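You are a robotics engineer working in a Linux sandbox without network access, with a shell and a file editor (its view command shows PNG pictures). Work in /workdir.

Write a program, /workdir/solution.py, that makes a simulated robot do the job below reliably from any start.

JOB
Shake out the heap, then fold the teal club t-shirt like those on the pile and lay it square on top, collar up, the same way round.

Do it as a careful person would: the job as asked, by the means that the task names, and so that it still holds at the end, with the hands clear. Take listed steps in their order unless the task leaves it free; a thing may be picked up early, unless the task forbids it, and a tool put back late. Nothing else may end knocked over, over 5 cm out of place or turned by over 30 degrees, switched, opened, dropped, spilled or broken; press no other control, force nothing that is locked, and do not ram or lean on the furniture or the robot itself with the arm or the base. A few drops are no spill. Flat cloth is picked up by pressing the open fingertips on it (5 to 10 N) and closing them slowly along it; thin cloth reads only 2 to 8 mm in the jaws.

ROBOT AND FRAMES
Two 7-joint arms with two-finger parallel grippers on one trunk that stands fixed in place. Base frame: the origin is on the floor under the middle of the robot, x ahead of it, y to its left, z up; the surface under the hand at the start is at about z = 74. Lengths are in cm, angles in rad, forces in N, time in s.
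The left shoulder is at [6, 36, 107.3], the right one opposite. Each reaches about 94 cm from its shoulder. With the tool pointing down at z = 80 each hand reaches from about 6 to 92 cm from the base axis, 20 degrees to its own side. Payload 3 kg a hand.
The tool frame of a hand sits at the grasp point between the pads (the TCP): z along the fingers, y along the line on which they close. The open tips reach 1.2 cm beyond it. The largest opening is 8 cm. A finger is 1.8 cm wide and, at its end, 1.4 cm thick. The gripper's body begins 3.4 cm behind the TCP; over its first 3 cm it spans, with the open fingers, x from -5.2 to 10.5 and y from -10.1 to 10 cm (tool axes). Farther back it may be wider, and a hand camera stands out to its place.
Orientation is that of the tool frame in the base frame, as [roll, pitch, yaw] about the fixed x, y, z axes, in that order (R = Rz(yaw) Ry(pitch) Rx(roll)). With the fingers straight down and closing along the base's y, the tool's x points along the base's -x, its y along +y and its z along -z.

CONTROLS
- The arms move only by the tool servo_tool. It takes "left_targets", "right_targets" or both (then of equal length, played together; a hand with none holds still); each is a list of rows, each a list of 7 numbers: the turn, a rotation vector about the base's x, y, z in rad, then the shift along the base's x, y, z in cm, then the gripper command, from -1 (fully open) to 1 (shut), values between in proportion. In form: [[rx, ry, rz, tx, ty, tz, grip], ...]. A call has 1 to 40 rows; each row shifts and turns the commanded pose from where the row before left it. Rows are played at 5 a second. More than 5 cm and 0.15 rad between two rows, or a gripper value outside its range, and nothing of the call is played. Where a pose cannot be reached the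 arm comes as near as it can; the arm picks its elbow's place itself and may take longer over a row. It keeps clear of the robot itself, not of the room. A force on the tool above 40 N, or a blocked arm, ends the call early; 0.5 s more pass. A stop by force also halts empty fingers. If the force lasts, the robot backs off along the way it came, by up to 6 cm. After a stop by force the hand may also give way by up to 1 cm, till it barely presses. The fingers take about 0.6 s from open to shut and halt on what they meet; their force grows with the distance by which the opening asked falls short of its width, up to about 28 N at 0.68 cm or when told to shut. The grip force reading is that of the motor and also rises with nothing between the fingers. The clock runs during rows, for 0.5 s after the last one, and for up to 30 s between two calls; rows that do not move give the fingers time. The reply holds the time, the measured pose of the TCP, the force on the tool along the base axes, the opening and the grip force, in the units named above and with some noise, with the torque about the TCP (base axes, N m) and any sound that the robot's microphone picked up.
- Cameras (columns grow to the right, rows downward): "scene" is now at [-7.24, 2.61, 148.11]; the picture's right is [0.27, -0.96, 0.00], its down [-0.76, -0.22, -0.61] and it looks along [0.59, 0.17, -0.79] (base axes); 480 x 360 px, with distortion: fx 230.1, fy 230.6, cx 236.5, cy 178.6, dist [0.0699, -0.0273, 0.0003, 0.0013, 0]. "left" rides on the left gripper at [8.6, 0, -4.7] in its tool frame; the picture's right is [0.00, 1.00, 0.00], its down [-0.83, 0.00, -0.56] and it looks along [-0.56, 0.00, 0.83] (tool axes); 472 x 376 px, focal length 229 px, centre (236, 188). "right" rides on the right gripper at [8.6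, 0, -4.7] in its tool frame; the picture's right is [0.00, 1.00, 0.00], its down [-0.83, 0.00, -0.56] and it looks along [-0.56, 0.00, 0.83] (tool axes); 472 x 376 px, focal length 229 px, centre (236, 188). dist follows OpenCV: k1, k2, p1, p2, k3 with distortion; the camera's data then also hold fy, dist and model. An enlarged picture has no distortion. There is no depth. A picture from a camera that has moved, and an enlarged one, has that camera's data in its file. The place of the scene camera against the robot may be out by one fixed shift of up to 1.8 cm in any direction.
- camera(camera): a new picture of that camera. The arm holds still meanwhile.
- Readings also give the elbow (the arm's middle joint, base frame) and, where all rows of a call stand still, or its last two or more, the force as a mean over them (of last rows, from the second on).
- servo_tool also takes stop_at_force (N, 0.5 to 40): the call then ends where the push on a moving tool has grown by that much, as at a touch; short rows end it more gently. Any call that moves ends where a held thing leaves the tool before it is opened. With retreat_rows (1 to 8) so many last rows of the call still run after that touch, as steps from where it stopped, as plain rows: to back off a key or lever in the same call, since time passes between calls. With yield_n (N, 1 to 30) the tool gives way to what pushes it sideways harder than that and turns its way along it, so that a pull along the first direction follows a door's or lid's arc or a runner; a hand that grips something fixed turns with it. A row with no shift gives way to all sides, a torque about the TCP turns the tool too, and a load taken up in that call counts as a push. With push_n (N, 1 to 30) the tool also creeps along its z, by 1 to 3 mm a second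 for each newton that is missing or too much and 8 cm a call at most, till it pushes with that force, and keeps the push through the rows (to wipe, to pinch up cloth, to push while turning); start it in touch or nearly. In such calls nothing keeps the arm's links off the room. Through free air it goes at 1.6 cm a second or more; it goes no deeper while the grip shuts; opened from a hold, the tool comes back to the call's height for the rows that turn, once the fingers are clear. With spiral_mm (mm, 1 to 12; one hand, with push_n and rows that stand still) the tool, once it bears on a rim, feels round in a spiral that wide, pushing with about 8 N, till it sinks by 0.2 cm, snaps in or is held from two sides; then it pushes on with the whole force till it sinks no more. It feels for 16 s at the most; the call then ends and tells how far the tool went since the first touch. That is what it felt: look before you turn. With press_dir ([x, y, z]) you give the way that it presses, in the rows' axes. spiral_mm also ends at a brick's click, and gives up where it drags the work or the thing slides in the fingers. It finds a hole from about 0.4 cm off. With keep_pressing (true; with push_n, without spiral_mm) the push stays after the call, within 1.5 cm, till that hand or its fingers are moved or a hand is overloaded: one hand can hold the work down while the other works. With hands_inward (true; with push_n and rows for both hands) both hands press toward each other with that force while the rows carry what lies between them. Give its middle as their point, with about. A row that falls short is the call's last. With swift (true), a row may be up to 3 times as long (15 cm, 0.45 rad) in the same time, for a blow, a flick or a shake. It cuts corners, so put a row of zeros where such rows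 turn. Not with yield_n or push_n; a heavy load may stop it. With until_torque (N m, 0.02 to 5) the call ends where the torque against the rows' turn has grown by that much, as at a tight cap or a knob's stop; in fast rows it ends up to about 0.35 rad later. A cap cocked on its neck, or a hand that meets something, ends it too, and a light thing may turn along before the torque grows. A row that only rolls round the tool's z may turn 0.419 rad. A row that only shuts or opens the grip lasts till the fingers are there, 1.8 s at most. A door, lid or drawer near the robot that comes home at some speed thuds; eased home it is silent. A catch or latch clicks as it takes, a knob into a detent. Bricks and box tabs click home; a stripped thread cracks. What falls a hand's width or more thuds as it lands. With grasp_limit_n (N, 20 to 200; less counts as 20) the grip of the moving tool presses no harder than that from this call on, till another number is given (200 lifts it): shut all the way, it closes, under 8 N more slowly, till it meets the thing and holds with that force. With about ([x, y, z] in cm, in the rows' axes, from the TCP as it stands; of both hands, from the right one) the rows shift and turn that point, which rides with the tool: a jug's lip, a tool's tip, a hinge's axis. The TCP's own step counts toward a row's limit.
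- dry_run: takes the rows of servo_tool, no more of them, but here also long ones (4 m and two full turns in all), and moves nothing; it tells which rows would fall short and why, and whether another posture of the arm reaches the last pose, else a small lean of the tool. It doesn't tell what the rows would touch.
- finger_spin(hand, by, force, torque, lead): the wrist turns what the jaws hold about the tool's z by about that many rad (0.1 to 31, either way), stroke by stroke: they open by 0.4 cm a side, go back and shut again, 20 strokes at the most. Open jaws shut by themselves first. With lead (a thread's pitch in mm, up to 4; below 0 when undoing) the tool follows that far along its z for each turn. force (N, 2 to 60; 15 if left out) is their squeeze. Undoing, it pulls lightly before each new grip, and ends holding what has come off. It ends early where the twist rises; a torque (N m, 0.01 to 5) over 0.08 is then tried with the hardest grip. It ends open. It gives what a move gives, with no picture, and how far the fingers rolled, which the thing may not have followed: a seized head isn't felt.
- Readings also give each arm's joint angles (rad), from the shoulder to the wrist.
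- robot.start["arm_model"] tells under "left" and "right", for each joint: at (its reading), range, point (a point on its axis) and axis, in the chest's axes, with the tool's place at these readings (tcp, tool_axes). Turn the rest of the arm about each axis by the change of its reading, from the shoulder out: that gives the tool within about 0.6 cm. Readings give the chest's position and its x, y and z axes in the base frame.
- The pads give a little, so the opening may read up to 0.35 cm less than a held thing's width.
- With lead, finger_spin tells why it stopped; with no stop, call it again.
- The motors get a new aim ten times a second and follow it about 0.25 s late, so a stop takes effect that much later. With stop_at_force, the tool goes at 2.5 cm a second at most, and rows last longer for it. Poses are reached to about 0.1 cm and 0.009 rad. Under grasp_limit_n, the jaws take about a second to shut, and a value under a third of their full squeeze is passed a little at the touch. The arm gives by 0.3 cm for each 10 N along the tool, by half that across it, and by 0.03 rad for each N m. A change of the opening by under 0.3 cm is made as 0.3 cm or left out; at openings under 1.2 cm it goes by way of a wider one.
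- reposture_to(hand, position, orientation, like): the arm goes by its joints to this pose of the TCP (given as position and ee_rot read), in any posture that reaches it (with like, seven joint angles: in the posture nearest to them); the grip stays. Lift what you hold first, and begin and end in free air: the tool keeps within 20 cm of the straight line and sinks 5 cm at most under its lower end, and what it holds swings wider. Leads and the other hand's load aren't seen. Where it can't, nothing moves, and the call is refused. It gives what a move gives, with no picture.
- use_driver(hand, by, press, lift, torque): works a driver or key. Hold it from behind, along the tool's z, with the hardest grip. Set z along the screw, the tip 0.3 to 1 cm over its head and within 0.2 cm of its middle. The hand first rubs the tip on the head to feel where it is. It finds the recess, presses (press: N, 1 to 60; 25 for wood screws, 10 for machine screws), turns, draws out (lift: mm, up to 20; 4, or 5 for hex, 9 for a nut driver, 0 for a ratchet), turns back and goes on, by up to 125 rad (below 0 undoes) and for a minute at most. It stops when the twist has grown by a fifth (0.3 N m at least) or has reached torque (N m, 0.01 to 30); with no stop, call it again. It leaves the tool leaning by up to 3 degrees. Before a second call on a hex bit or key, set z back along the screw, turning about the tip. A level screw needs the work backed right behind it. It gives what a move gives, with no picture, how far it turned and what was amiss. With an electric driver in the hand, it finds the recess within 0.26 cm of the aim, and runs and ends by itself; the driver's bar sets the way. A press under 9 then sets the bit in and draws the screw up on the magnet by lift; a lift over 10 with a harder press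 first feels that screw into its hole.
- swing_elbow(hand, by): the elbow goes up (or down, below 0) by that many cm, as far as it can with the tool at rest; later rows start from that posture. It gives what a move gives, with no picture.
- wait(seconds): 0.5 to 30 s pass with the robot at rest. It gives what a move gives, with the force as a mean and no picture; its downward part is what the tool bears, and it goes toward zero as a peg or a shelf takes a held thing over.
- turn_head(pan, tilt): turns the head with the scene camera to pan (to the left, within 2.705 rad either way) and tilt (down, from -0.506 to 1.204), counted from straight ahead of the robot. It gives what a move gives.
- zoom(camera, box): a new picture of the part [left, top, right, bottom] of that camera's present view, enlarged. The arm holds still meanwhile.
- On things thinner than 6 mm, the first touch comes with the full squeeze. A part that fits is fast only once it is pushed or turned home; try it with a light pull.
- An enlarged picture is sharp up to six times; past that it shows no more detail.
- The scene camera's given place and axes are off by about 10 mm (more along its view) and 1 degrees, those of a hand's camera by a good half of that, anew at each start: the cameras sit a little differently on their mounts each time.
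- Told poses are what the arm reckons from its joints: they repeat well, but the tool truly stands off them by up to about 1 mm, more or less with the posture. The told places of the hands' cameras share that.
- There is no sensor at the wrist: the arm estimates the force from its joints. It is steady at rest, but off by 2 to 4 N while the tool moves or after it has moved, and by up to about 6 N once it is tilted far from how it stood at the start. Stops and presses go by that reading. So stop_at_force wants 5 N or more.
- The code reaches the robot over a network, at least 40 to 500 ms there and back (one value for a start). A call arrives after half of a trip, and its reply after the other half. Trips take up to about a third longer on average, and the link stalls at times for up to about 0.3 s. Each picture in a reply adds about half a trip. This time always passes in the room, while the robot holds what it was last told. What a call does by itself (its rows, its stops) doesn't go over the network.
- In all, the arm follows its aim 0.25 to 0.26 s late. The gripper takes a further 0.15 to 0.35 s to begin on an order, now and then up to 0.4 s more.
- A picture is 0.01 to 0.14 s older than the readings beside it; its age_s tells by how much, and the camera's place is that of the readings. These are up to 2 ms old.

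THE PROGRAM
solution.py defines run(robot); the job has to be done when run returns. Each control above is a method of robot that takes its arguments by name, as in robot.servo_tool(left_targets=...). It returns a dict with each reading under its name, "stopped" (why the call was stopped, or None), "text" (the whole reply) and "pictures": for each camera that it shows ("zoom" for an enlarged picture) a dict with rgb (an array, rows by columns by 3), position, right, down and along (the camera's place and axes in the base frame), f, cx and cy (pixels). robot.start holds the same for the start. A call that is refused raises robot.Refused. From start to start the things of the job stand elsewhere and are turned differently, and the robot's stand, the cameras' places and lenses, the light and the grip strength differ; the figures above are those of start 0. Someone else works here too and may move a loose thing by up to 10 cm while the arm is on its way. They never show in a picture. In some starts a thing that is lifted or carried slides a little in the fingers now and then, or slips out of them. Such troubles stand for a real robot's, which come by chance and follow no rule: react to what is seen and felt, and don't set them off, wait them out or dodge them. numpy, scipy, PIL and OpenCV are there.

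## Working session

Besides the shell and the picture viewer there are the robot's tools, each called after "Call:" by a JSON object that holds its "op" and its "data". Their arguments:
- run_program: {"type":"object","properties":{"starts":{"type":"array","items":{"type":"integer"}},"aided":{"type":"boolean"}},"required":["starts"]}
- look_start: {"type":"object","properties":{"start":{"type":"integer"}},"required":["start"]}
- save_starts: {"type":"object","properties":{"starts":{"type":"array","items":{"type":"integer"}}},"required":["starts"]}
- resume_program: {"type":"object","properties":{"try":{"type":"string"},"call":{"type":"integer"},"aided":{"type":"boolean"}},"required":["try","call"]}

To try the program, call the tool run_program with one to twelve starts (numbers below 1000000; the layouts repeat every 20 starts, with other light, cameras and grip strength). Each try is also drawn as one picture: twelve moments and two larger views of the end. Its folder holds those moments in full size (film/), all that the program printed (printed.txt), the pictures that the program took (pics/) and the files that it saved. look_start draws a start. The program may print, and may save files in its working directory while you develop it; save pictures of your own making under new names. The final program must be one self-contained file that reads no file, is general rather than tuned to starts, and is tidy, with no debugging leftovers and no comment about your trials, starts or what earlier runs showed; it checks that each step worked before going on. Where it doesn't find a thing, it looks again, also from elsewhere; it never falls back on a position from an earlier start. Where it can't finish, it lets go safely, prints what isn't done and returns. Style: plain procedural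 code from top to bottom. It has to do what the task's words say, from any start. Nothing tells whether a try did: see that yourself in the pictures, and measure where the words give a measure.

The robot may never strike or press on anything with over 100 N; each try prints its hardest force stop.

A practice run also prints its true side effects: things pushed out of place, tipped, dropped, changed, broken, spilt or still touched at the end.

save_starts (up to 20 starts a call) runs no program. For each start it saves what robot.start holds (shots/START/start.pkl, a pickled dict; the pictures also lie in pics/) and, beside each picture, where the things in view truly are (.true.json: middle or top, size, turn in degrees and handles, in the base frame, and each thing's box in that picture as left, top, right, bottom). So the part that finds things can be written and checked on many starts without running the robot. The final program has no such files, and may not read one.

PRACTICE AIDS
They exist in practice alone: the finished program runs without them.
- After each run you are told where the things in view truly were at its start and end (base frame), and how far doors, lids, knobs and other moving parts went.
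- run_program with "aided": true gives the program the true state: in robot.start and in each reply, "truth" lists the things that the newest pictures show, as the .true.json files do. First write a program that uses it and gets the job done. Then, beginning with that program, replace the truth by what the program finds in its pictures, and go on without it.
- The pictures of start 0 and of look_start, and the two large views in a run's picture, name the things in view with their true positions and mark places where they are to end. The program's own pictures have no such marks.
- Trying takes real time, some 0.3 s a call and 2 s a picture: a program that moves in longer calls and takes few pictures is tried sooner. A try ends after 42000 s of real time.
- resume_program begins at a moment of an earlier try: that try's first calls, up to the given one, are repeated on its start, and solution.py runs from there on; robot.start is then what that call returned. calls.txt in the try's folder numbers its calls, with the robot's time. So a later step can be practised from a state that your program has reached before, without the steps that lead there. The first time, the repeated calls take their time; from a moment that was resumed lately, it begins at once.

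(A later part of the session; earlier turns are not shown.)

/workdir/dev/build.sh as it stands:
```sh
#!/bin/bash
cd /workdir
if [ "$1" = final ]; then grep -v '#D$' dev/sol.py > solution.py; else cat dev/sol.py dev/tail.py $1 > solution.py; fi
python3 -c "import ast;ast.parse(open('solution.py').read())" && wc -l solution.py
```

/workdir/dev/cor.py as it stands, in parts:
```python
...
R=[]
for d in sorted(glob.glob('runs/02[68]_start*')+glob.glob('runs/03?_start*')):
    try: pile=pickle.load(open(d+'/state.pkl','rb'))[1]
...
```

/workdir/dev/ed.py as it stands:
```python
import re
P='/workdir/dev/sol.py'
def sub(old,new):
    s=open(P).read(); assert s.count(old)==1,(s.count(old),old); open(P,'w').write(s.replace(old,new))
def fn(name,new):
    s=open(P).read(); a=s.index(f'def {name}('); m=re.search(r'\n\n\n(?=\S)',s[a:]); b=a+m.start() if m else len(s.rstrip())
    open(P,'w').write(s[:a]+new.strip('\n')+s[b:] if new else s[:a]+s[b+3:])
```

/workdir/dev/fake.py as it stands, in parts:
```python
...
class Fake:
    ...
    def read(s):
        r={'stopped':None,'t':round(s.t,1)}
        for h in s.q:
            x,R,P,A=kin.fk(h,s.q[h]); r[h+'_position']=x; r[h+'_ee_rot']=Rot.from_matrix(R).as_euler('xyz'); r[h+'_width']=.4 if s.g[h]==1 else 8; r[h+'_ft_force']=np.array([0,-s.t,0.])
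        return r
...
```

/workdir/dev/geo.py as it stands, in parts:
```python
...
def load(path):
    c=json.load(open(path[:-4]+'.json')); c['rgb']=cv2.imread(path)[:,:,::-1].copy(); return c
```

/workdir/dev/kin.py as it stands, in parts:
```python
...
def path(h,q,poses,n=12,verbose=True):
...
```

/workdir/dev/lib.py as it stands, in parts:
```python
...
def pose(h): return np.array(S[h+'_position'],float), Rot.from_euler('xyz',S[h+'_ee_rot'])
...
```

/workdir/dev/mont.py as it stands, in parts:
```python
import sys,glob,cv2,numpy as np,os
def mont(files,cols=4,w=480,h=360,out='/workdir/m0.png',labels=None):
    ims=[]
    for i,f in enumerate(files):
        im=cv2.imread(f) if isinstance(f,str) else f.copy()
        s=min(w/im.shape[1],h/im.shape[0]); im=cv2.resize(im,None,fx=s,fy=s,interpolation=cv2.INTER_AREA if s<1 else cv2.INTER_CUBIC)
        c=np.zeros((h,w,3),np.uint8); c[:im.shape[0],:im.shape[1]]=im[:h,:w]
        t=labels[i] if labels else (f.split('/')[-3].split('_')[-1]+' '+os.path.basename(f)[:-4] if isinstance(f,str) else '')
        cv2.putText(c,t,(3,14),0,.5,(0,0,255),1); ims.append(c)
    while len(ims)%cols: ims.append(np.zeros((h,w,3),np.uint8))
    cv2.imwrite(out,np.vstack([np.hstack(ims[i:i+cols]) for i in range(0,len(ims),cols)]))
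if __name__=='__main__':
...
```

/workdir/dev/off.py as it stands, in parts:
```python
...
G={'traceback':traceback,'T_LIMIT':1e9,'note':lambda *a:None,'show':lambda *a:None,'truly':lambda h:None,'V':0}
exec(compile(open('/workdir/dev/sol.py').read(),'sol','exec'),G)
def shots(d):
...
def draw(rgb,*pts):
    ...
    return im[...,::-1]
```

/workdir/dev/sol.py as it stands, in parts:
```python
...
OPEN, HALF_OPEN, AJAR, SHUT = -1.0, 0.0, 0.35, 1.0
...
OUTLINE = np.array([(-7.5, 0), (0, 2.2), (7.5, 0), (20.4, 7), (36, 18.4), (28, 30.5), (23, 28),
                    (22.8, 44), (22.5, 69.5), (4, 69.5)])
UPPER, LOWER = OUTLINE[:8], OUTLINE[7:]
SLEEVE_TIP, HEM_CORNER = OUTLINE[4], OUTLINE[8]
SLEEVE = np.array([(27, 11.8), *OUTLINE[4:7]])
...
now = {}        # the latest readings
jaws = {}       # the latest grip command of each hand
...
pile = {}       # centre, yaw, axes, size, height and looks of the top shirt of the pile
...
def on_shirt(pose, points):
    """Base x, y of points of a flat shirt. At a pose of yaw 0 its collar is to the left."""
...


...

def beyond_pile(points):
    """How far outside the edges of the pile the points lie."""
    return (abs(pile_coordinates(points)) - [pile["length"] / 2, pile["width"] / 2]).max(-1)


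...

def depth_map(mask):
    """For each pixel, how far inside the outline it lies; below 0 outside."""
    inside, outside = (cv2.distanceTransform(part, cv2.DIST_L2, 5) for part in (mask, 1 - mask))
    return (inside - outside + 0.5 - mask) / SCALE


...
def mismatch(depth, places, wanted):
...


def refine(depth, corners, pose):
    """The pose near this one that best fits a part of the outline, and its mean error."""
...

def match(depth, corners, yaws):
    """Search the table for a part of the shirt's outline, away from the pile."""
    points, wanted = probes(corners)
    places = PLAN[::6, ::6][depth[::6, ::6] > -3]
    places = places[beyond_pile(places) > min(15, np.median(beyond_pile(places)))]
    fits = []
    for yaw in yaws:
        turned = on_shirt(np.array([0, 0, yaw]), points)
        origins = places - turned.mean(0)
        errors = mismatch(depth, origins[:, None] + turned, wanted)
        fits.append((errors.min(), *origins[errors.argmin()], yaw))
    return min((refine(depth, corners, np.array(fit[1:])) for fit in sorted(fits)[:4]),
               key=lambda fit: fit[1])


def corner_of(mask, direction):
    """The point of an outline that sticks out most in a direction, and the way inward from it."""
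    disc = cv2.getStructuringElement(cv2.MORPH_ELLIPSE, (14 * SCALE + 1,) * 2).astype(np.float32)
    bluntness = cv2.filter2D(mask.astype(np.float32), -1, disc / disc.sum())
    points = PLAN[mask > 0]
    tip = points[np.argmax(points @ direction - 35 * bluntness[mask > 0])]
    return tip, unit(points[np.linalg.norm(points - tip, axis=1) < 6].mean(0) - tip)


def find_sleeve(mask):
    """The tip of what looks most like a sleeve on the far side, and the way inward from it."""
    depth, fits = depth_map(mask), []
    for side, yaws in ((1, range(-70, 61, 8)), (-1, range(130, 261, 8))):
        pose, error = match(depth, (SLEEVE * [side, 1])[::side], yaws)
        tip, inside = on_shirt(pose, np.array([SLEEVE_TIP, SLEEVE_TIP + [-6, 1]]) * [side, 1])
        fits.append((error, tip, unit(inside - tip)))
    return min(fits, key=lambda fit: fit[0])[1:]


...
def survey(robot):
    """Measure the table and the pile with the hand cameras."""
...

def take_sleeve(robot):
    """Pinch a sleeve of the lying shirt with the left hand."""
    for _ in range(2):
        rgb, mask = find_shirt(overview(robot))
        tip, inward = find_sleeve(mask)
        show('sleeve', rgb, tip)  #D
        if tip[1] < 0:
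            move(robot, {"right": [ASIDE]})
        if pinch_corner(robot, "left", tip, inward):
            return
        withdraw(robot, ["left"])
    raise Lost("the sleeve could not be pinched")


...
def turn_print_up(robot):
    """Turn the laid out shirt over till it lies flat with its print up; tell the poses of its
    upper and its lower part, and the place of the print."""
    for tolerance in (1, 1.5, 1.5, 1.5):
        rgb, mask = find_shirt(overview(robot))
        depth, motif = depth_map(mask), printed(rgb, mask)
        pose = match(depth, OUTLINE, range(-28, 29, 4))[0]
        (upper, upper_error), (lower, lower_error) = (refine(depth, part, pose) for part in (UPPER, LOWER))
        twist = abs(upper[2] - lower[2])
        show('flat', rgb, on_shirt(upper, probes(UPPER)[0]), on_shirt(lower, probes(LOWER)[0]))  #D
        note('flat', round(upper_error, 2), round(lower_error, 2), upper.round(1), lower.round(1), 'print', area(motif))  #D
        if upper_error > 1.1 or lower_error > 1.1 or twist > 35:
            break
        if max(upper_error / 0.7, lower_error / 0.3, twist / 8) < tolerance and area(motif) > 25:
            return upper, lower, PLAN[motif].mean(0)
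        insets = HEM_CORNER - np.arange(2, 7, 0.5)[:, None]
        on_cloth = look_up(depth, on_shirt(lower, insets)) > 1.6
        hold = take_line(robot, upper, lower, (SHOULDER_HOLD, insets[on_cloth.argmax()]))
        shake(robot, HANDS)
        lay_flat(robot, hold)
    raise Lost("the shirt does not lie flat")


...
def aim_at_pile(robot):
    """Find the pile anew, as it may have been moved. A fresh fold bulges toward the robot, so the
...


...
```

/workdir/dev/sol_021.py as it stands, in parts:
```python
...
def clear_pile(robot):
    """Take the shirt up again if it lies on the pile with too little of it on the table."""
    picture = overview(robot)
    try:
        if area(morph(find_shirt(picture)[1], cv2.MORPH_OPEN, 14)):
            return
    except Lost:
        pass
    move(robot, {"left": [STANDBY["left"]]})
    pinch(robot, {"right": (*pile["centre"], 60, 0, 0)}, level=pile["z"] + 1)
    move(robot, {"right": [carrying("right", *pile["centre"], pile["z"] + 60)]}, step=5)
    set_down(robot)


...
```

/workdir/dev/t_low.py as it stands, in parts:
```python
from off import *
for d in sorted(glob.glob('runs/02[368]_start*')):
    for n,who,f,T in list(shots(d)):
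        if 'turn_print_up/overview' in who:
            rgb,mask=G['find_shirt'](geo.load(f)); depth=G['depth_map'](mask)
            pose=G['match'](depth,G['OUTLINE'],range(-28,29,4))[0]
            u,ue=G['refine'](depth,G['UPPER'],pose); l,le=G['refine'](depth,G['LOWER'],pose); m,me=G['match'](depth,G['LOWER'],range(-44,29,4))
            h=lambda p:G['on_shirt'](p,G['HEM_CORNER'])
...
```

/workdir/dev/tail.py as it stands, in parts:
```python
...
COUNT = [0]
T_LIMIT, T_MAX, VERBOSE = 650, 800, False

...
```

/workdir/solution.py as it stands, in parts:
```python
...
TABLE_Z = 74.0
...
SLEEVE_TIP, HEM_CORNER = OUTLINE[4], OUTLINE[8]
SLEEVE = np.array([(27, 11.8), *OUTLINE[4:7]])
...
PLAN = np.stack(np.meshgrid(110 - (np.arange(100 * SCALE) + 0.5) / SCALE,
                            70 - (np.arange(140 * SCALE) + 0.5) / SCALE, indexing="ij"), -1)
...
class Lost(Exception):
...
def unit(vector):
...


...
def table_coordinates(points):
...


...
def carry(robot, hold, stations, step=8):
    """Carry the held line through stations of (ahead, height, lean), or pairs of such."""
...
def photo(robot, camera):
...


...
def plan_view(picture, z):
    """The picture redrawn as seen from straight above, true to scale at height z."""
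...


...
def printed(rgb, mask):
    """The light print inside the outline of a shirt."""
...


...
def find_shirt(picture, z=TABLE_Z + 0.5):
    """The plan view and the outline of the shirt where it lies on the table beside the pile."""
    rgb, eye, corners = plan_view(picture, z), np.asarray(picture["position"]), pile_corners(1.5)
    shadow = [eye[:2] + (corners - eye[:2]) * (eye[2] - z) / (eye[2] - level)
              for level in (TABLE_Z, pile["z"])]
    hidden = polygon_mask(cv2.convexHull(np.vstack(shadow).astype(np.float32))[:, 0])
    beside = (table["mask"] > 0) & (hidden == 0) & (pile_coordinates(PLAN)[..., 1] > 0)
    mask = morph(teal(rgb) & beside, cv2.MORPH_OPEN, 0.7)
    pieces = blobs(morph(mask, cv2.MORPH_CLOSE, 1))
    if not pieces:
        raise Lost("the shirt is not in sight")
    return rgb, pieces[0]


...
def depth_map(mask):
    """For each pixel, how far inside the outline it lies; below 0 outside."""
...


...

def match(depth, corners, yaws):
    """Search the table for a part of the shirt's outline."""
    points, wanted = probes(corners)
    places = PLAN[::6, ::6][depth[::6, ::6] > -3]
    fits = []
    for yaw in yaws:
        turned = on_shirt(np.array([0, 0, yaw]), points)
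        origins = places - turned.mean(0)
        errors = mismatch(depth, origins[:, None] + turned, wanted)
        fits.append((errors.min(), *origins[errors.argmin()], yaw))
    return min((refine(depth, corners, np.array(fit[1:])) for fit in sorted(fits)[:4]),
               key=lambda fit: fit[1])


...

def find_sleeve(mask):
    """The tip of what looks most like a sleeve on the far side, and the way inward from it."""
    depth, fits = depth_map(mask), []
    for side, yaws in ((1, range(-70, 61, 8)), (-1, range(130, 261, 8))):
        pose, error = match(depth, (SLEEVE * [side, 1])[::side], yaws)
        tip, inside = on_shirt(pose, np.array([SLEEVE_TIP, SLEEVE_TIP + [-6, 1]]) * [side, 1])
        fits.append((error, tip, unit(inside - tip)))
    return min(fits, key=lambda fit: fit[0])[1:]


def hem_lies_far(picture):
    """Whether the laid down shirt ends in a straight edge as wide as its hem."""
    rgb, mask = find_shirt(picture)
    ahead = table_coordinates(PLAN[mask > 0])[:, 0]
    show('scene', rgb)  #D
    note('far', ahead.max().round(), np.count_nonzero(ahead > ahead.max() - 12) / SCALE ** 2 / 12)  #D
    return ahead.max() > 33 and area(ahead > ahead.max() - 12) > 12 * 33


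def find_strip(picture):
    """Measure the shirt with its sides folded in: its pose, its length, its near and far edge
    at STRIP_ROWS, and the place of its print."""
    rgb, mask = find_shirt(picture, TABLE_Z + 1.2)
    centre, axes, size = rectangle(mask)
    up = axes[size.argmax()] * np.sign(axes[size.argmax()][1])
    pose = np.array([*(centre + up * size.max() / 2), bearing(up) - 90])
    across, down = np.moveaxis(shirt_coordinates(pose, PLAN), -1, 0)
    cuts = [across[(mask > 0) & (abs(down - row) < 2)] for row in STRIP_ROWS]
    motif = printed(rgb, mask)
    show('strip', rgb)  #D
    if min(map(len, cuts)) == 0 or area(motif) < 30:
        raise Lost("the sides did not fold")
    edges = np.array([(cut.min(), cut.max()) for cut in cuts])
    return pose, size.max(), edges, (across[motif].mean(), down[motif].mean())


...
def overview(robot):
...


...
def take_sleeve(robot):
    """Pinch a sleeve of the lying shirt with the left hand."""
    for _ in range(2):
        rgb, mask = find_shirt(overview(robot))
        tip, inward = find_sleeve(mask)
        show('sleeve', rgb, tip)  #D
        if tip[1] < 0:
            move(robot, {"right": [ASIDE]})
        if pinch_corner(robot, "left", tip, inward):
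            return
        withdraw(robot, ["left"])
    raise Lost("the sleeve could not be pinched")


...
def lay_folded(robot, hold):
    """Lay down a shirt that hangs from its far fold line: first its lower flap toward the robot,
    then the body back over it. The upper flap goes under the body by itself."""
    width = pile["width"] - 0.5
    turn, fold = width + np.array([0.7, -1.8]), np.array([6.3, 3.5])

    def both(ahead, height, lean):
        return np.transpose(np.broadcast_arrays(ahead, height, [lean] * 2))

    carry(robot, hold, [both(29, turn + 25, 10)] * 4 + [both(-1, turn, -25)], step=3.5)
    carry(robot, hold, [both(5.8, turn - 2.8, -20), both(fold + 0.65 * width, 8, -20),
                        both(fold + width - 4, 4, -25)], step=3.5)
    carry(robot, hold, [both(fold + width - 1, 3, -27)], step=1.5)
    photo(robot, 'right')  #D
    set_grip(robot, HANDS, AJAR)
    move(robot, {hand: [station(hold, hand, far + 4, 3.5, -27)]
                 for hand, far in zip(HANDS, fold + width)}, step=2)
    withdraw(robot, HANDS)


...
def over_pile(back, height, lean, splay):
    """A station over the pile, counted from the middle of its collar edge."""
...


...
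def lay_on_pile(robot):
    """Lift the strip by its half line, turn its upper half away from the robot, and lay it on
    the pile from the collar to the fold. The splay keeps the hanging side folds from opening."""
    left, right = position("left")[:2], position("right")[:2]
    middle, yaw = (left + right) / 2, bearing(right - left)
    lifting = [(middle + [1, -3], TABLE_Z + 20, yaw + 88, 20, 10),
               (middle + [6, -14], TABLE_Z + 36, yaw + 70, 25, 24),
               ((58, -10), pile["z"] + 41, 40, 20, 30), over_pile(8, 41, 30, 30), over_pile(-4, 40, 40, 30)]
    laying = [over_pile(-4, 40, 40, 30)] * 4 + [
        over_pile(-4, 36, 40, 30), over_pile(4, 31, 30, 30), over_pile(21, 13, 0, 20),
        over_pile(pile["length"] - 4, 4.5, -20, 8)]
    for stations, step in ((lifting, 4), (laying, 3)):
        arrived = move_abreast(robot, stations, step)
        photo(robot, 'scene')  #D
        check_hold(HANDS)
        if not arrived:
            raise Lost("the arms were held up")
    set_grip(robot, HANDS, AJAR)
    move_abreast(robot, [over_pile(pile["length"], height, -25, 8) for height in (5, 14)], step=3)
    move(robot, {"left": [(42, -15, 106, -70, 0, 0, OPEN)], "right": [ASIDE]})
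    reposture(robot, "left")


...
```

```bash
cd /workdir; python3 - <<'E'
import sys; sys.path.insert(0,'dev')
from ed import *
sub('''def corner_of(mask, direction):''','''def find_hem(depth, pose):
    """The pose of the flat shirt's lower part, which may have swung toward the robot about the
    armpit, and its error."""
    swung = [np.array([0, 0, pose[2] - angle]) for angle in (0, 25)]
    starts = [turn + [*(on_shirt(pose, ARMPIT) - on_shirt(turn, ARMPIT)), 0] for turn in swung]
    return min((refine(depth, LOWER, start) for start in starts), key=lambda fit: fit[1])


def corner_of(mask, direction):''')
sub('SLEEVE_TIP, HEM_CORNER = OUTLINE[4], OUTLINE[8]','SLEEVE_TIP, ARMPIT, HEM_CORNER = OUTLINE[[4, 6, 8]]')
sub('''        (upper, upper_error), (lower, lower_error) = (refine(depth, part, pose) for part in (UPPER, LOWER))
''','''        upper, upper_error = refine(depth, UPPER, pose)
        lower, lower_error = find_hem(depth, pose)
''')
sub('twist > 35:','twist > 40:')
s=open('dev/t_low.py').read().replace("G['match'](depth,G['LOWER'],range(-44,29,4))","G['find_hem'](depth,pose)"); open('dev/t_low.py','w').write(s)
E
python3 dev/t_low.py; cat > dev/t_sl.py <<'E'
from off import *
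ims=[];lab=[]
for d in sorted(glob.glob('runs/02[368]_start*')):
    last=-99
    for n,who,f,T in list(shots(d)):
        if 'take_sleeve' in who and n-last>12:
            last=n
            rgb,mask=G['find_shirt'](geo.load(f)); tip,inw=G['find_sleeve'](mask)
            e=np.linalg.norm(T[2:4,:2]-tip,axis=1).min()
            ims.append(draw(rgb,tip,T[2:4,:2],T[:2,:2])[130:360,50:420]); lab.append('%s %d e%.0f'%(d[5:].replace('_start','/'),n,e))
mont(ims,6,320,200,labels=lab)
E
python3 dev/t_sl.py
```

```text
runs/023_start1 59 0.52 0.80 0.80 yaw 2 -15 -15 d 0.0 true 9.2 from upper 10.6
runs/023_start1 168 0.53 0.56 0.56 yaw 3 -12 -12 d 0.0 true 3.3 from upper 9.4
runs/026_start23 64 0.71 3.00 0.89 yaw -4 -4 -30 d 23.9 true 14.5 from upper 22.9
runs/026_start23 195 0.41 0.60 0.60 yaw 1 -14 -14 d 0.0 true 6.1 from upper 8.2
runs/026_start36 59 0.57 0.68 0.68 yaw 2 -13 -13 d 0.0 true 8.7 from upper 9.3
runs/026_start39 59 0.40 0.28 0.28 yaw 10 4 2 d 1.0 true 0.7 from upper 4.5
runs/028_start35 59 0.63 3.00 0.14 yaw 5 5 -29 d 20.5 true 0.9 from upper 18.5
```

View /workdir/m0.png

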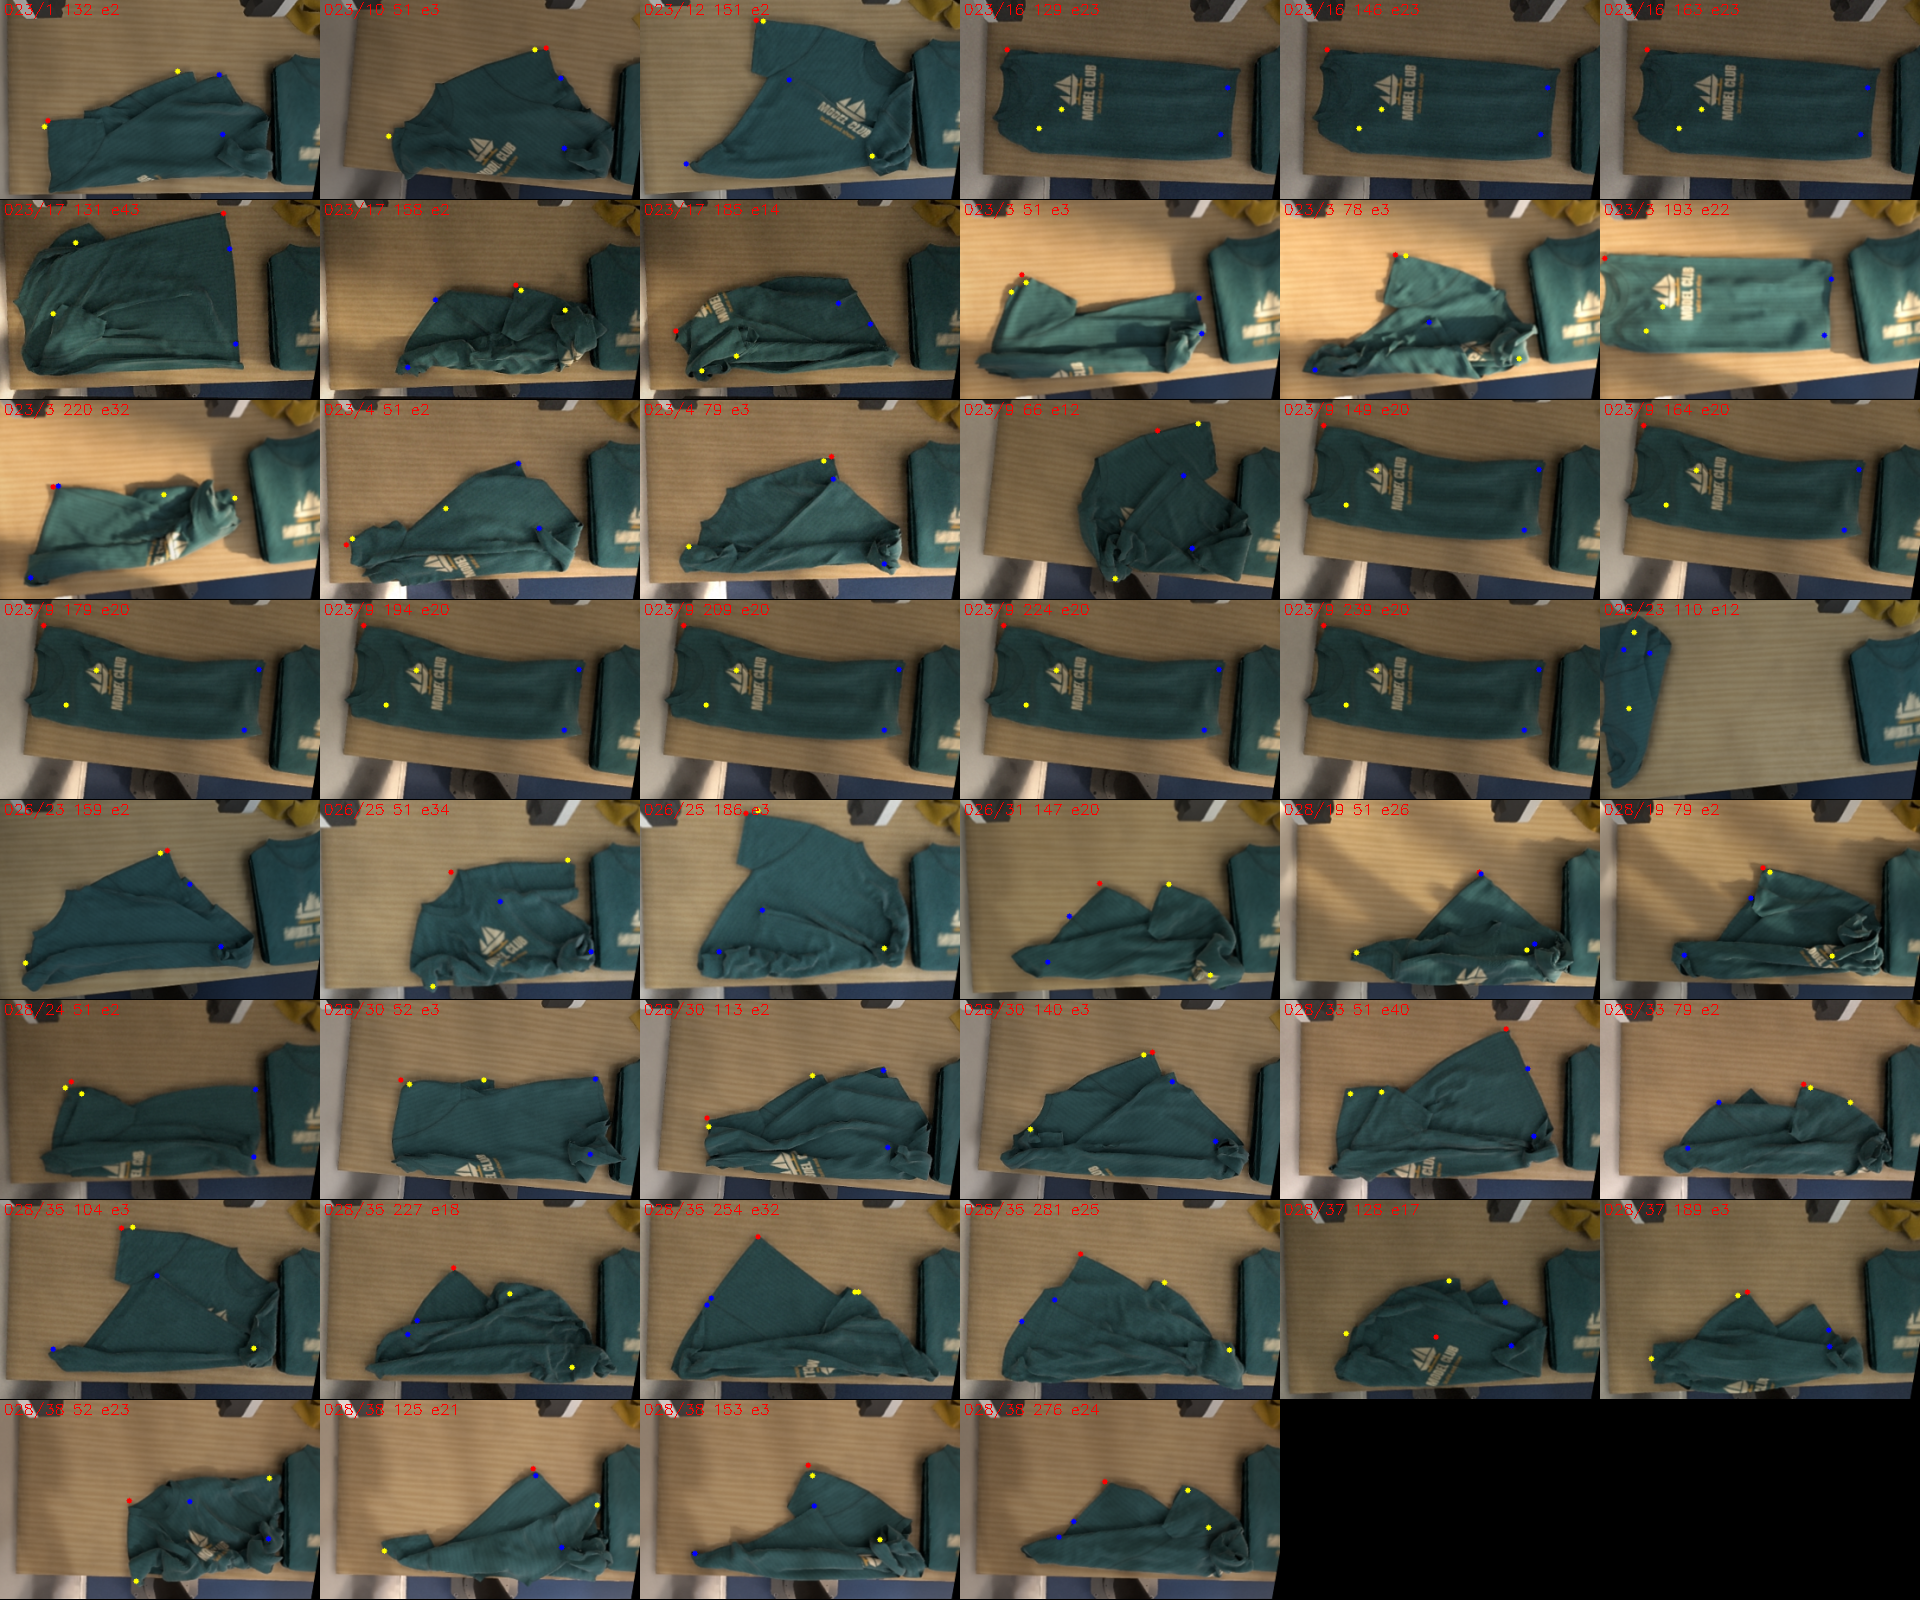

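```bash
cd /workdir; cat > dev/t_sl2.py <<'E'
from off import *
src=open('dev/sol.py').read()
a=src.index('def match('); body=src[a:src.index('def find_hem')]
for d in sorted(glob.glob('runs/02[68]_start*')):
    last=-99
    for n,who,f,T in list(shots(d)):
        if 'take_sleeve' in who and n-last>12:
            last=n; rgb,mask=G['find_shirt'](geo.load(f)); depth=G['depth_map'](mask); out=[]
            for ex in (0,11,15):
                exec(body.replace('min(15,','min(%d,'%ex),G); fits=[]
                for side, yaws in ((1, range(-70, 61, 8)), (-1, range(130, 261, 8))):
                    pose, error = G['match'](depth, (G['SLEEVE'] * [side, 1])[::side], yaws)
                    tip=G['on_shirt'](pose,G['SLEEVE_TIP']*[side,1]); fits.append((error,G['beyond_pile'](tip),np.linalg.norm(T[2:4,:2]-tip,axis=1).min()))
                out.append('%.2f pile%3.0f err%3.0f'%min(fits))
            print(d[5:],n,' | '.join(out))
E
python3 dev/t_sl2.py
```

```text
026_start23 110 0.36 pile 71 err 12 | 0.36 pile 71 err 12 | 0.36 pile 71 err 12
026_start23 159 0.42 pile 22 err  2 | 0.42 pile 22 err  2 | 0.42 pile 22 err  2
026_start25 51 0.41 pile  4 err  2 | 0.94 pile 40 err 34 | 0.94 pile 40 err 34
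026_start25 186 0.11 pile 46 err  3 | 0.11 pile 46 err  3 | 0.11 pile 46 err  3
026_start31 147 0.30 pile 17 err  2 | 0.30 pile 17 err  2 | 0.58 pile 35 err 20
028_start19 51 0.40 pile 23 err 26 | 0.40 pile 23 err 26 | 0.40 pile 23 err 26
028_start19 79 0.35 pile 33 err  2 | 0.35 pile 33 err  2 | 0.35 pile 33 err  2
028_start24 51 0.30 pile  2 err 50 | 0.42 pile 55 err  2 | 0.42 pile 55 err  2
028_start30 52 0.38 pile  4 err 33 | 0.51 pile 61 err  3 | 0.51 pile 61 err  3
028_start30 113 0.39 pile 64 err  2 | 0.39 pile 64 err  2 | 0.39 pile 64 err  2
028_start30 140 0.49 pile 29 err  3 | 0.49 pile 29 err  3 | 0.49 pile 29 err  3
028_start33 51 0.32 pile 17 err 40 | 0.32 pile 17 err 40 | 0.32 pile 17 err 40
028_start33 79 0.45 pile 23 err  2 | 0.45 pile 23 err  2 | 0.45 pile 23 err  2
028_start35 104 0.16 pile 45 err  3 | 0.16 pile 45 err  3 | 0.16 pile 45 err  3
028_start35 227 0.36 pile 42 err 18 | 0.36 pile 42 err 18 | 0.36 pile 42 err 18
028_start35 254 0.29 pile 46 err 32 | 0.29 pile 46 err 32 | 0.29 pile 46 err 32
028_start35 281 0.32 pile 45 err 25 | 0.32 pile 45 err 25 | 0.32 pile 45 err 25
028_start37 128 0.72 pile  2 err 27 | 0.88 pile 32 err 17 | 0.88 pile 32 err 17
028_start37 189 0.35 pile 33 err  3 | 0.35 pile 33 err  3 | 0.35 pile 33 err  3
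028_start38 52 0.44 pile  2 err  1 | 0.91 pile 44 err 23 | 0.91 pile 44 err 23
028_start38 125 0.43 pile 19 err 21 | 0.43 pile 19 err 21 | 0.43 pile 19 err 21
028_start38 153 0.31 pile 32 err  3 | 0.31 pile 32 err  3 | 0.31 pile 32 err  3
028_start38 276 0.42 pile 15 err  2 | 0.42 pile 15 err  2 | 0.67 pile 39 err 24
```

```bash
cd /workdir; python3 - <<'E'
import sys; sys.path.insert(0,'dev')
from ed import *
sub('''    places = places[beyond_pile(places) > min(15, np.median(beyond_pile(places)))]
''','''    awkward = 0.3 * (beyond_pile(places) < 11)
''')
sub('errors = mismatch(depth, origins[:, None] + turned, wanted)','errors = mismatch(depth, origins[:, None] + turned, wanted) + awkward')
sub("outline, away from the pile.","outline, by preference away from the pile.")
s=open('dev/t_sl2.py').read().replace("(0,11,15)","(0,)"); open('dev/t_sl2.py','w').write(s)
E
python3 dev/t_sl2.py; cat > dev/x_z.py <<'E'


def job(robot):
    global VERBOSE
    now.update(robot.start)
    jaws.update(left=OPEN, right=OPEN)
    VERBOSE = True
    survey(robot)
    aim_at_pile(robot)
    VERBOSE = False
E
dev/build.sh dev/x_z.py
```

```text
026_start23 110 0.36 pile 71 err 12
026_start23 159 0.42 pile 22 err  2
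026_start25 51 0.41 pile  4 err  2
026_start25 186 0.11 pile 46 err  3
026_start31 147 0.30 pile 17 err  2
028_start19 51 0.40 pile 23 err 26
028_start19 79 0.35 pile 33 err  2
028_start24 51 0.31 pile  2 err 50
028_start30 52 0.39 pile  3 err 34
028_start30 113 0.39 pile 64 err  2
028_start30 140 0.49 pile 29 err  3
028_start33 51 0.32 pile 17 err 40
028_start33 79 0.45 pile 23 err  2
028_start35 104 0.16 pile 45 err  3
028_start35 227 0.36 pile 42 err 18
028_start35 254 0.29 pile 46 err 32
028_start35 281 0.32 pile 45 err 25
028_start37 128 0.88 pile 32 err 17
028_start37 189 0.35 pile 33 err  3
028_start38 52 0.44 pile  2 err  1
028_start38 125 0.43 pile 19 err 21
028_start38 153 0.31 pile 32 err  3
028_start38 276 0.42 pile 15 err  2
1230 solution.py
```

Call:
{"op": "run_program", "data": {"starts": [31,26,9,30], "aided": true}}

```text
start 31: the program ran to its end; ended at 20 s after 17 calls; force stops 0; side effects: none; picture: runs/029_start31/film.png
truly, at the start (base frame, cm): teal club t-shirt middle [45.5, 6.9, 78.4], its own corners (two of the hem, then the upper outer ends) [[54.8, 8.1, 74.3], [44.6, 5.0, 74.2], [53.0, 19.8, 75.2], [52.7, 1.3, 74.1]], the middle of its top edge [34.5, 9.6, 74.4], 12% lying open; folded club t-shirt middle [47.3, -32.9, 76.9], turned -85.0 degrees; folded club t-shirt middle [48.0, -33.0, 74.9], turned -86.0 degrees; yellow cloth middle [75.0, -36.0, 76.6], its own corners [[72.8, -36.1, 74.1], [78.8, -46.0, 75.6], [80.9, -27.4, 76.0], [76.1, -22.1, 74.2]], 21% lying open
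truly, at the end (base frame, cm): teal club t-shirt middle [45.5, 6.9, 78.4], its own corners (two of the hem, then the upper outer ends) [[54.8, 8.1, 74.3], [44.6, 5.0, 74.2], [53.0, 19.8, 75.2], [52.7, 1.3, 74.1]], the middle of its top edge [34.5, 9.6, 74.4], 12% lying open; folded club t-shirt middle [47.3, -32.9, 76.9], turned -85.0 degrees; folded club t-shirt middle [48.0, -33.0, 74.9], turned -86.0 degrees
table 3.0 [20.9 54.9] work 0.0 [28.  55.2]
top shirt 1.0 [-1.5 -0.7] 0
DONE feel 76.2 77.85 [0.9, -0.3, 2.9] stopped in row 11 (right hand): the force on the tool changed by as much as was asked; the commanded pose now lies on the row's line, as far along as the tool got
pile {'centre': [46.9, -32.9], 'yaw': 5.2, 'z': 77.8, 'length': 35.5, 'width': 28.1, 'below_print': 10.5} free 72.5
top shirt 1.0 [0. 0.] 0
calls 17 sim 20.1 real 26

start 26: the program ran to its end; ended at 33 s after 17 calls; force stops 0; side effects: none; picture: runs/029_start26/film.png
truly, at the start (base frame, cm): teal club t-shirt middle [45.0, 8.8, 78.4], its own corners (two of the hem, then the upper outer ends) [[54.3, 10.3, 74.3], [44.1, 6.8, 74.2], [52.0, 21.9, 75.2], [52.3, 3.4, 74.1]], the middle of its top edge [33.9, 11.0, 74.4], 12% lying open; folded club t-shirt middle [48.5, -34.3, 76.9], turned -83.0 degrees; folded club t-shirt middle [49.2, -34.5, 74.9], turned -85.0 degrees
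truly, at the end (base frame, cm): teal club t-shirt middle [45.0, 8.8, 78.4], its own corners (two of the hem, then the upper outer ends) [[54.3, 10.3, 74.3], [44.1, 6.8, 74.2], [52.0, 21.9, 75.2], [52.3, 3.4, 74.1]], the middle of its top edge [33.9, 11.0, 74.4], 12% lying open; folded club t-shirt middle [48.5, -34.4, 76.9], turned -83.0 degrees; folded club t-shirt middle [49.2, -34.5, 74.9], turned -85.0 degrees
table 5.0 [18.9 56.6] work 0.2 [28.  57.9]
top shirt 1.0 [-0.5  0.8] 0
DONE feel 78.4 77.77 [-0.7, 0.1, 2.2] stopped in row 31 (right hand): the force on the tool changed by as much as was asked; the commanded pose now lies on the row's line, as far along as the tool got
pile {'centre': [48.0, -34.4], 'yaw': 6.3, 'z': 77.8, 'length': 34.8, 'width': 27.6, 'below_print': 10.4} free 76.8
top shirt 1.0 [0. 0.] 0
calls 17 sim 31.5 real 40

start 9: the program ran to its end; ended at 23 s after 17 calls; force stops 0; side effects: none; picture: runs/029_start9/film.png
truly, at the start (base frame, cm): teal club t-shirt middle [48.5, -0.2, 78.4], its own corners (two of the hem, then the upper outer ends) [[57.9, -0.5, 74.3], [47.2, -1.9, 74.2], [57.9, 11.3, 75.2], [54.6, -6.9, 74.1]], the middle of its top edge [38.0, 4.2, 74.4], 12% lying open; folded club t-shirt middle [44.4, -34.1, 76.9], turned -95.0 degrees; folded club t-shirt middle [45.0, -34.4, 74.9], turned -96.0 degrees; yellow cloth middle [70.6, -47.2, 76.6], its own corners [[68.4, -47.0, 74.1], [72.8, -57.8, 75.6], [77.9, -39.7, 76.0], [74.0, -33.7, 74.2]], 21% lying open
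truly, at the end (base frame, cm): teal club t-shirt middle [48.5, -0.2, 78.4], its own corners (two of the hem, then the upper outer ends) [[57.9, -0.5, 74.3], [47.2, -1.9, 74.2], [57.9, 11.3, 75.2], [54.6, -6.9, 74.1]], the middle of its top edge [38.0, 4.2, 74.4], 12% lying open; folded club t-shirt middle [44.4, -34.1, 76.9], turned -95.0 degrees; folded club t-shirt middle [45.0, -34.4, 74.9], turned -96.0 degrees
table -7.0 [32.8 52.1] work -6.2 [35.7 50.5]
top shirt 0.99 [-0.2 -1. ] 0
DONE feel 76.8 77.87 [-0.9, -1.3, 3.2] stopped in row 15 (right hand): the force on the tool changed by as much as was asked; the commanded pose now lies on the row's line, as far along as the tool got
pile {'centre': [43.9, -34.3], 'yaw': -3.1, 'z': 77.9, 'length': 35.1, 'width': 28.0, 'below_print': 10.3} free 68.5
top shirt 1.0 [0. 0.] 0
calls 17 sim 22.5 real 32

start 30: the program ran to its end; ended at 28 s after 17 calls; force stops 0; side effects: none; picture: runs/029_start30/film.png
truly, at the start (base frame, cm): teal club t-shirt middle [45.0, 5.9, 78.4], its own corners (two of the hem, then the upper outer ends) [[35.7, 6.0, 74.3], [46.3, 7.6, 74.2], [35.9, -5.8, 75.2], [38.7, 12.4, 74.1]], the middle of its top edge [55.6, 1.8, 74.4], 12% lying open; folded club t-shirt middle [42.5, -40.0, 76.9], turned -94.0 degrees; folded club t-shirt middle [43.3, -40.4, 74.9], turned -96.0 degrees; yellow cloth middle [69.6, -45.3, 76.6], its own corners [[67.3, -45.1, 74.1], [71.9, -55.8, 75.6], [76.6, -37.6, 76.0], [72.6, -31.7, 74.2]], 21% lying open
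truly, at the end (base frame, cm): teal club t-shirt middle [45.0, 5.9, 78.4], its own corners (two of the hem, then the upper outer ends) [[35.7, 6.0, 74.3], [46.3, 7.6, 74.2], [35.9, -5.8, 75.2], [38.7, 12.4, 74.1]], the middle of its top edge [55.6, 1.8, 74.4], 12% lying open; folded club t-shirt middle [42.5, -40.0, 76.9], turned -94.0 degrees; folded club t-shirt middle [43.3, -40.4, 74.9], turned -96.0 degrees
table -5.0 [28.5 53.5] work -2.7 [31.4 51.5]
top shirt 1.0 [-0.2  1. ] 0
DONE feel 76.4 77.76 [-1.3, -1.1, 4.5] stopped in row 15 (right hand): the force on the tool changed by as much as was asked; the commanded pose now lies on the row's line, as far along as the tool got
pile {'centre': [42.0, -40.1], 'yaw': -4.1, 'z': 77.8, 'length': 35.2, 'width': 28.0, 'below_print': 10.6} free 76.5
top shirt 1.0 [0. 0.] 0
calls 17 sim 27.1 real 36
```

```bash
cd /workdir; python3 - <<'E'
import sys; sys.path.insert(0,'dev')
from ed import *
sub('''    awkward = 0.3 * (beyond_pile(places) < 11)
''','''    barred = 3 * (beyond_pile(places) < clearance)
''')
sub('wanted) + awkward','wanted) + barred')
sub("outline, by preference away from the pile.","outline, at least so far from the pile.")
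sub("def match(depth, corners, yaws):","def match(depth, corners, yaws, clearance=0):")
fn('find_sleeve','''
def find_sleeve(mask):
    """The tip of what looks most like a sleeve on the far side, and the way inward from it.
    Beside the pile, where it is hard to pinch, it has to look clearly more like one."""
    depth, fits = depth_map(mask), []
    for side, yaws in ((1, range(-70, 61, 8)), (-1, range(130, 261, 8))):
        for clearance in (0, 11):
            pose, error = match(depth, (SLEEVE * [side, 1])[::side], yaws, clearance)
            tip, inside = on_shirt(pose, np.array([SLEEVE_TIP, SLEEVE_TIP + [-6, 1]]) * [side, 1])
            fits.append((error + 0.2 * (beyond_pile(tip) < 7), tip, unit(inside - tip)))
    return min(fits, key=lambda fit: fit[0])[1:]
''')
s=open('dev/tail.py').read().replace("T_LIMIT, T_MAX, VERBOSE = 650, 800, False","T_LIMIT, T_MAX, VERBOSE = 9000, 9000, False"); open('dev/tail.py','w').write(s)
E
cat > dev/t_sl3.py <<'E'
from off import *
import time
for d in sorted(glob.glob('runs/02[68]_start*')):
    last=-99
    for n,who,f,T in list(shots(d)):
        if 'take_sleeve' in who and n-last>12:
            last=n; t=time.time(); tip,_=G['find_sleeve'](G['find_shirt'](geo.load(f))[1]); print(d[5:],n,np.linalg.norm(T[2:4,:2]-tip,axis=1).min().round(),'%.1fs'%(time.time()-t),end='; ')
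E
python3 dev/t_sl3.py; dev/build.sh final; python3 dev/lint.py; grep -n "note(\|show(\|pickle\|traceback\|placed(" solution.py; awk 'length>105' solution.py | wc -l; cat dev/lint.py | head -30; cat dev/fake.py | head -40
```

```text
026_start23 110 12.0 0.1s; 026_start23 159 2.0 0.2s; 026_start25 51 2.0 0.2s; 026_start25 186 3.0 0.2s; 026_start31 147 2.0 0.2s; 028_start19 51 26.0 0.1s; 028_start19 79 2.0 0.2s; 028_start24 51 2.0 0.2s; 028_start30 52 3.0 0.2s; 028_start30 113 2.0 0.2s; 028_start30 140 3.0 0.2s; 028_start33 51 40.0 0.2s; 028_start33 79 2.0 0.2s; 028_start35 104 3.0 0.2s; 028_start35 227 18.0 0.2s; 028_start35 254 32.0 0.2s; 028_start35 281 25.0 0.2s; 028_start37 128 17.0 0.2s; 028_start37 189 3.0 0.2s; 028_start38 52 1.0 0.1s; 028_start38 125 21.0 0.1s; 028_start38 153 3.0 0.2s; 028_start38 276 2.0 0.1s; 1102 solution.py
unused local hem_lies_far {'rgb'}
unused local grab_middle {'rgb'}
unused local take_tip {'rgb'}
unused local take_hem_corner {'rgb'}
unused local take_sleeve {'rgb'}
unused local take_shoulder {'rgb'}
unused globals {'run'}
3
import ast,builtins,sys
src=open('/workdir/solution.py').read(); t=ast.parse(src)
glob_=set(dir(builtins))
for n in t.body:
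    for m in ([n] if not isinstance(n,(ast.FunctionDef,ast.ClassDef)) else []):
        for k in ast.walk(m):
            if isinstance(k,ast.Name) and isinstance(k.ctx,ast.Store): glob_.add(k.id)
            if isinstance(k,ast.alias): glob_.add((k.asname or k.name).split('.')[0])
    if isinstance(n,(ast.FunctionDef,ast.ClassDef)): glob_.add(n.name)
used=set()
for n in t.body:
    loc={k.id for k in ast.walk(n) if isinstance(k,ast.Name) and isinstance(k.ctx,ast.Store)}|{k.arg for k in ast.walk(n) if isinstance(k,ast.arg)}|{k.name for k in ast.walk(n) if isinstance(k,(ast.FunctionDef,ast.ExceptHandler))}
    ld={k.id for k in ast.walk(n) if isinstance(k,ast.Name) and isinstance(k.ctx,ast.Load)}; used|=ld
    if ld-loc-glob_: print('undefined',getattr(n,'name',''),ld-loc-glob_)
    if isinstance(n,ast.FunctionDef) and loc-ld-{n.name,'_',None}: print('unused local',n.name,loc-ld-{n.name,'_',None})
print('unused globals',glob_-set(dir(builtins))-used)
"""offline rehearsal: kinematics only, scripted masks"""
import sys; sys.path.insert(0,'dev')
import numpy as np, cv2, traceback, kin, glob, geo
from scipy.spatial.transform import Rotation as Rot
src=open('dev/sol.py').read(); G={'traceback':traceback,'T_LIMIT':1e9,'note':lambda *a:V and print(*a),'show':lambda *a:None,'truly':lambda h:None,'QUIET':1}
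exec(compile(src,'sol','exec'),G)
class Fake:
    Refused=Exception
    def __init__(s):
        s.q={h:np.array(kin.AM[h]['at']) for h in ('left','right')}; s.g={'left':-1,'right':-1}; s.t=0; s.start=s.read(); s.worst={}
    def read(s):
        r={'stopped':None,'t':round(s.t,1)}
        for h in s.q:
            x,R,P,A=kin.fk(h,s.q[h]); r[h+'_position']=x; r[h+'_ee_rot']=Rot.from_matrix(R).as_euler('xyz'); r[h+'_width']=.4 if s.g[h]==1 else 8; r[h+'_ft_force']=np.array([0,-s.t,0.])
        return r
    def servo_tool(s,**k):
        who='/'.join(f.name for f in traceback.extract_stack()[3:-2] if f.name not in('move','play','run','carry','move_abreast'))
        tr={}
        for h in s.q:
            rows=k.get(h+'_targets')
            if not rows: continue
            if k.get('stop_at_force'): rows=rows[:9]
            x,R,_,_=kin.fk(h,s.q[h]); e=0;q4=0;wall=-99;lim=9; tr[h]=[]
            for r in rows:
                m=3 if k.get('swift') else 1
                assert np.linalg.norm(r[:3])<=.15*m and np.linalg.norm(r[3:6])<=5*m,(who,r)
                x=x+r[3:6]; R=Rot.from_rotvec(r[:3]).as_matrix()@R; s.g[h]=r[6]
                s.q[h],ep,er=kin.ik(h,x,R,s.q[h]); e=max(e,ep+30*er); q4=max(q4,s.q[h][3])
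                P=kin.fk(h,s.q[h])[2]; tr[h].append(np.vstack([np.linspace(P[3],P[4],6),P[6],x]))
                if G['table']: wall=max(wall,(P[:,:2]@G['table']['wall'][0]).max()-G['table']['wall'][1])
                if h=='left':
                    w=P[4]-P[1]; D=min(np.linalg.norm(w),71.8); el=np.arctan2(w[2],np.hypot(*w[:2]))+np.arccos((32.66**2+D*D-39.27**2)/(2*32.66*D))
                    ey=36+32.66*np.cos(el)*w[1]/np.hypot(*w[:2])
                    if ey>39.5 and np.cos(el)<0: print('   ELBOW',who,round(ey,1),x.round())
                lo,hi=np.array(kin.AM[h]['range']).T; d=np.minimum(s.q[h]-lo,hi-s.q[h]); d[3]=9
                if d.min()<lim: lim,j=d.min(),d.argmin()+1
            if e>.5 or q4>3.02 or wall>-5.5 or lim<.1: print(f'   {who} {h} err {e:.1f} q4 {q4:.2f} wall {wall:.1f} lim {lim:.2f} j{j} end',x.round())
        if len(tr)==2:
            d=min(np.linalg.norm(a[:,None]-b[None],axis=2).min() for a,b in zip(*tr.values()))
            if d<20: print(f'   {who} arms {d:.0f}')
```

```bash
cd /workdir; python3 - <<'E'
import sys; sys.path.insert(0,'dev')
from ed import *
sub('''    """The plan view and the outline of the shirt where it lies on the table beside the pile."""''','''    """The outline of the shirt where it lies on the table beside the pile."""''')
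sub('''    return rgb, pieces[0]''','''    globals()['rgb'] = rgb  #D
    return pieces[0]''')
sub('''    rgb, mask = find_shirt(picture)
    ahead = table_coordinates(PLAN[mask > 0])[:, 0]''','''    ahead = table_coordinates(PLAN[find_shirt(picture) > 0])[:, 0]''')
sub('''    rgb, mask = find_shirt(picture, TABLE_Z + 1.2)''','''    z = TABLE_Z + 1.2
    rgb, mask = plan_view(picture, z), find_shirt(picture, z)''')
sub('''        rgb, mask = find_shirt(overview(robot))
        depth, motif = depth_map(mask), printed(rgb, mask)''','''        picture = overview(robot)
        mask = find_shirt(picture)
        depth, motif = depth_map(mask), printed(plan_view(picture, TABLE_Z + 0.5), mask)''')
sub("    photo(robot, 'right')  #D\n","")
sub("        photo(robot, 'scene')  #D\n","")
sub("laying = [over_pile(-4, 40, 40, 30)] * 4 + [","laying = [over_pile(-4, 40, 40, 30)] * 7 + [")
sub("carry(robot, hold, [both(fold + width - 1, 3, -27)], step=1.5)","carry(robot, hold, [both(fold + width - 1, 3, -27)] * 2, step=1.5)")
s=open(P).read().replace('rgb, mask = find_shirt(','mask = find_shirt('); open(P,'w').write(s)
E
dev/build.sh final; python3 dev/lint.py; awk 'length>104' solution.py; grep -n "find_shirt" solution.py
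```

```text
1103 solution.py
unused globals {'run'}
        fits.append((scores.max(), pile["centre"] + ahead * heading(yaw) + left * heading(yaw + 90), yaw))
               ((58, -10), pile["z"] + 41, 40, 20, 30), over_pile(8, 41, 30, 30), over_pile(-4, 40, 40, 30)]
        paths[hand] = [raised(hand, 8 * (z < 100)), (np.clip(x, 45, 60), y, np.clip(z, 110, 125), yaw, 0, 0)]
506:def find_shirt(picture, z=TABLE_Z + 0.5):
613:    ahead = table_coordinates(PLAN[find_shirt(picture) > 0])[:, 0]
621:    rgb, mask = plan_view(picture, z), find_shirt(picture, z)
704:        mask = find_shirt(overview(robot), TABLE_Z + 0.8 * height)
733:        spread = area(find_shirt(overview(robot))[1])
774:        mask = find_shirt(photo(robot, hand))
824:        mask = find_shirt(photo(robot, "right"))
834:        mask = find_shirt(overview(robot))
849:        mask = find_shirt(overview(robot))
914:        mask = find_shirt(picture)
```

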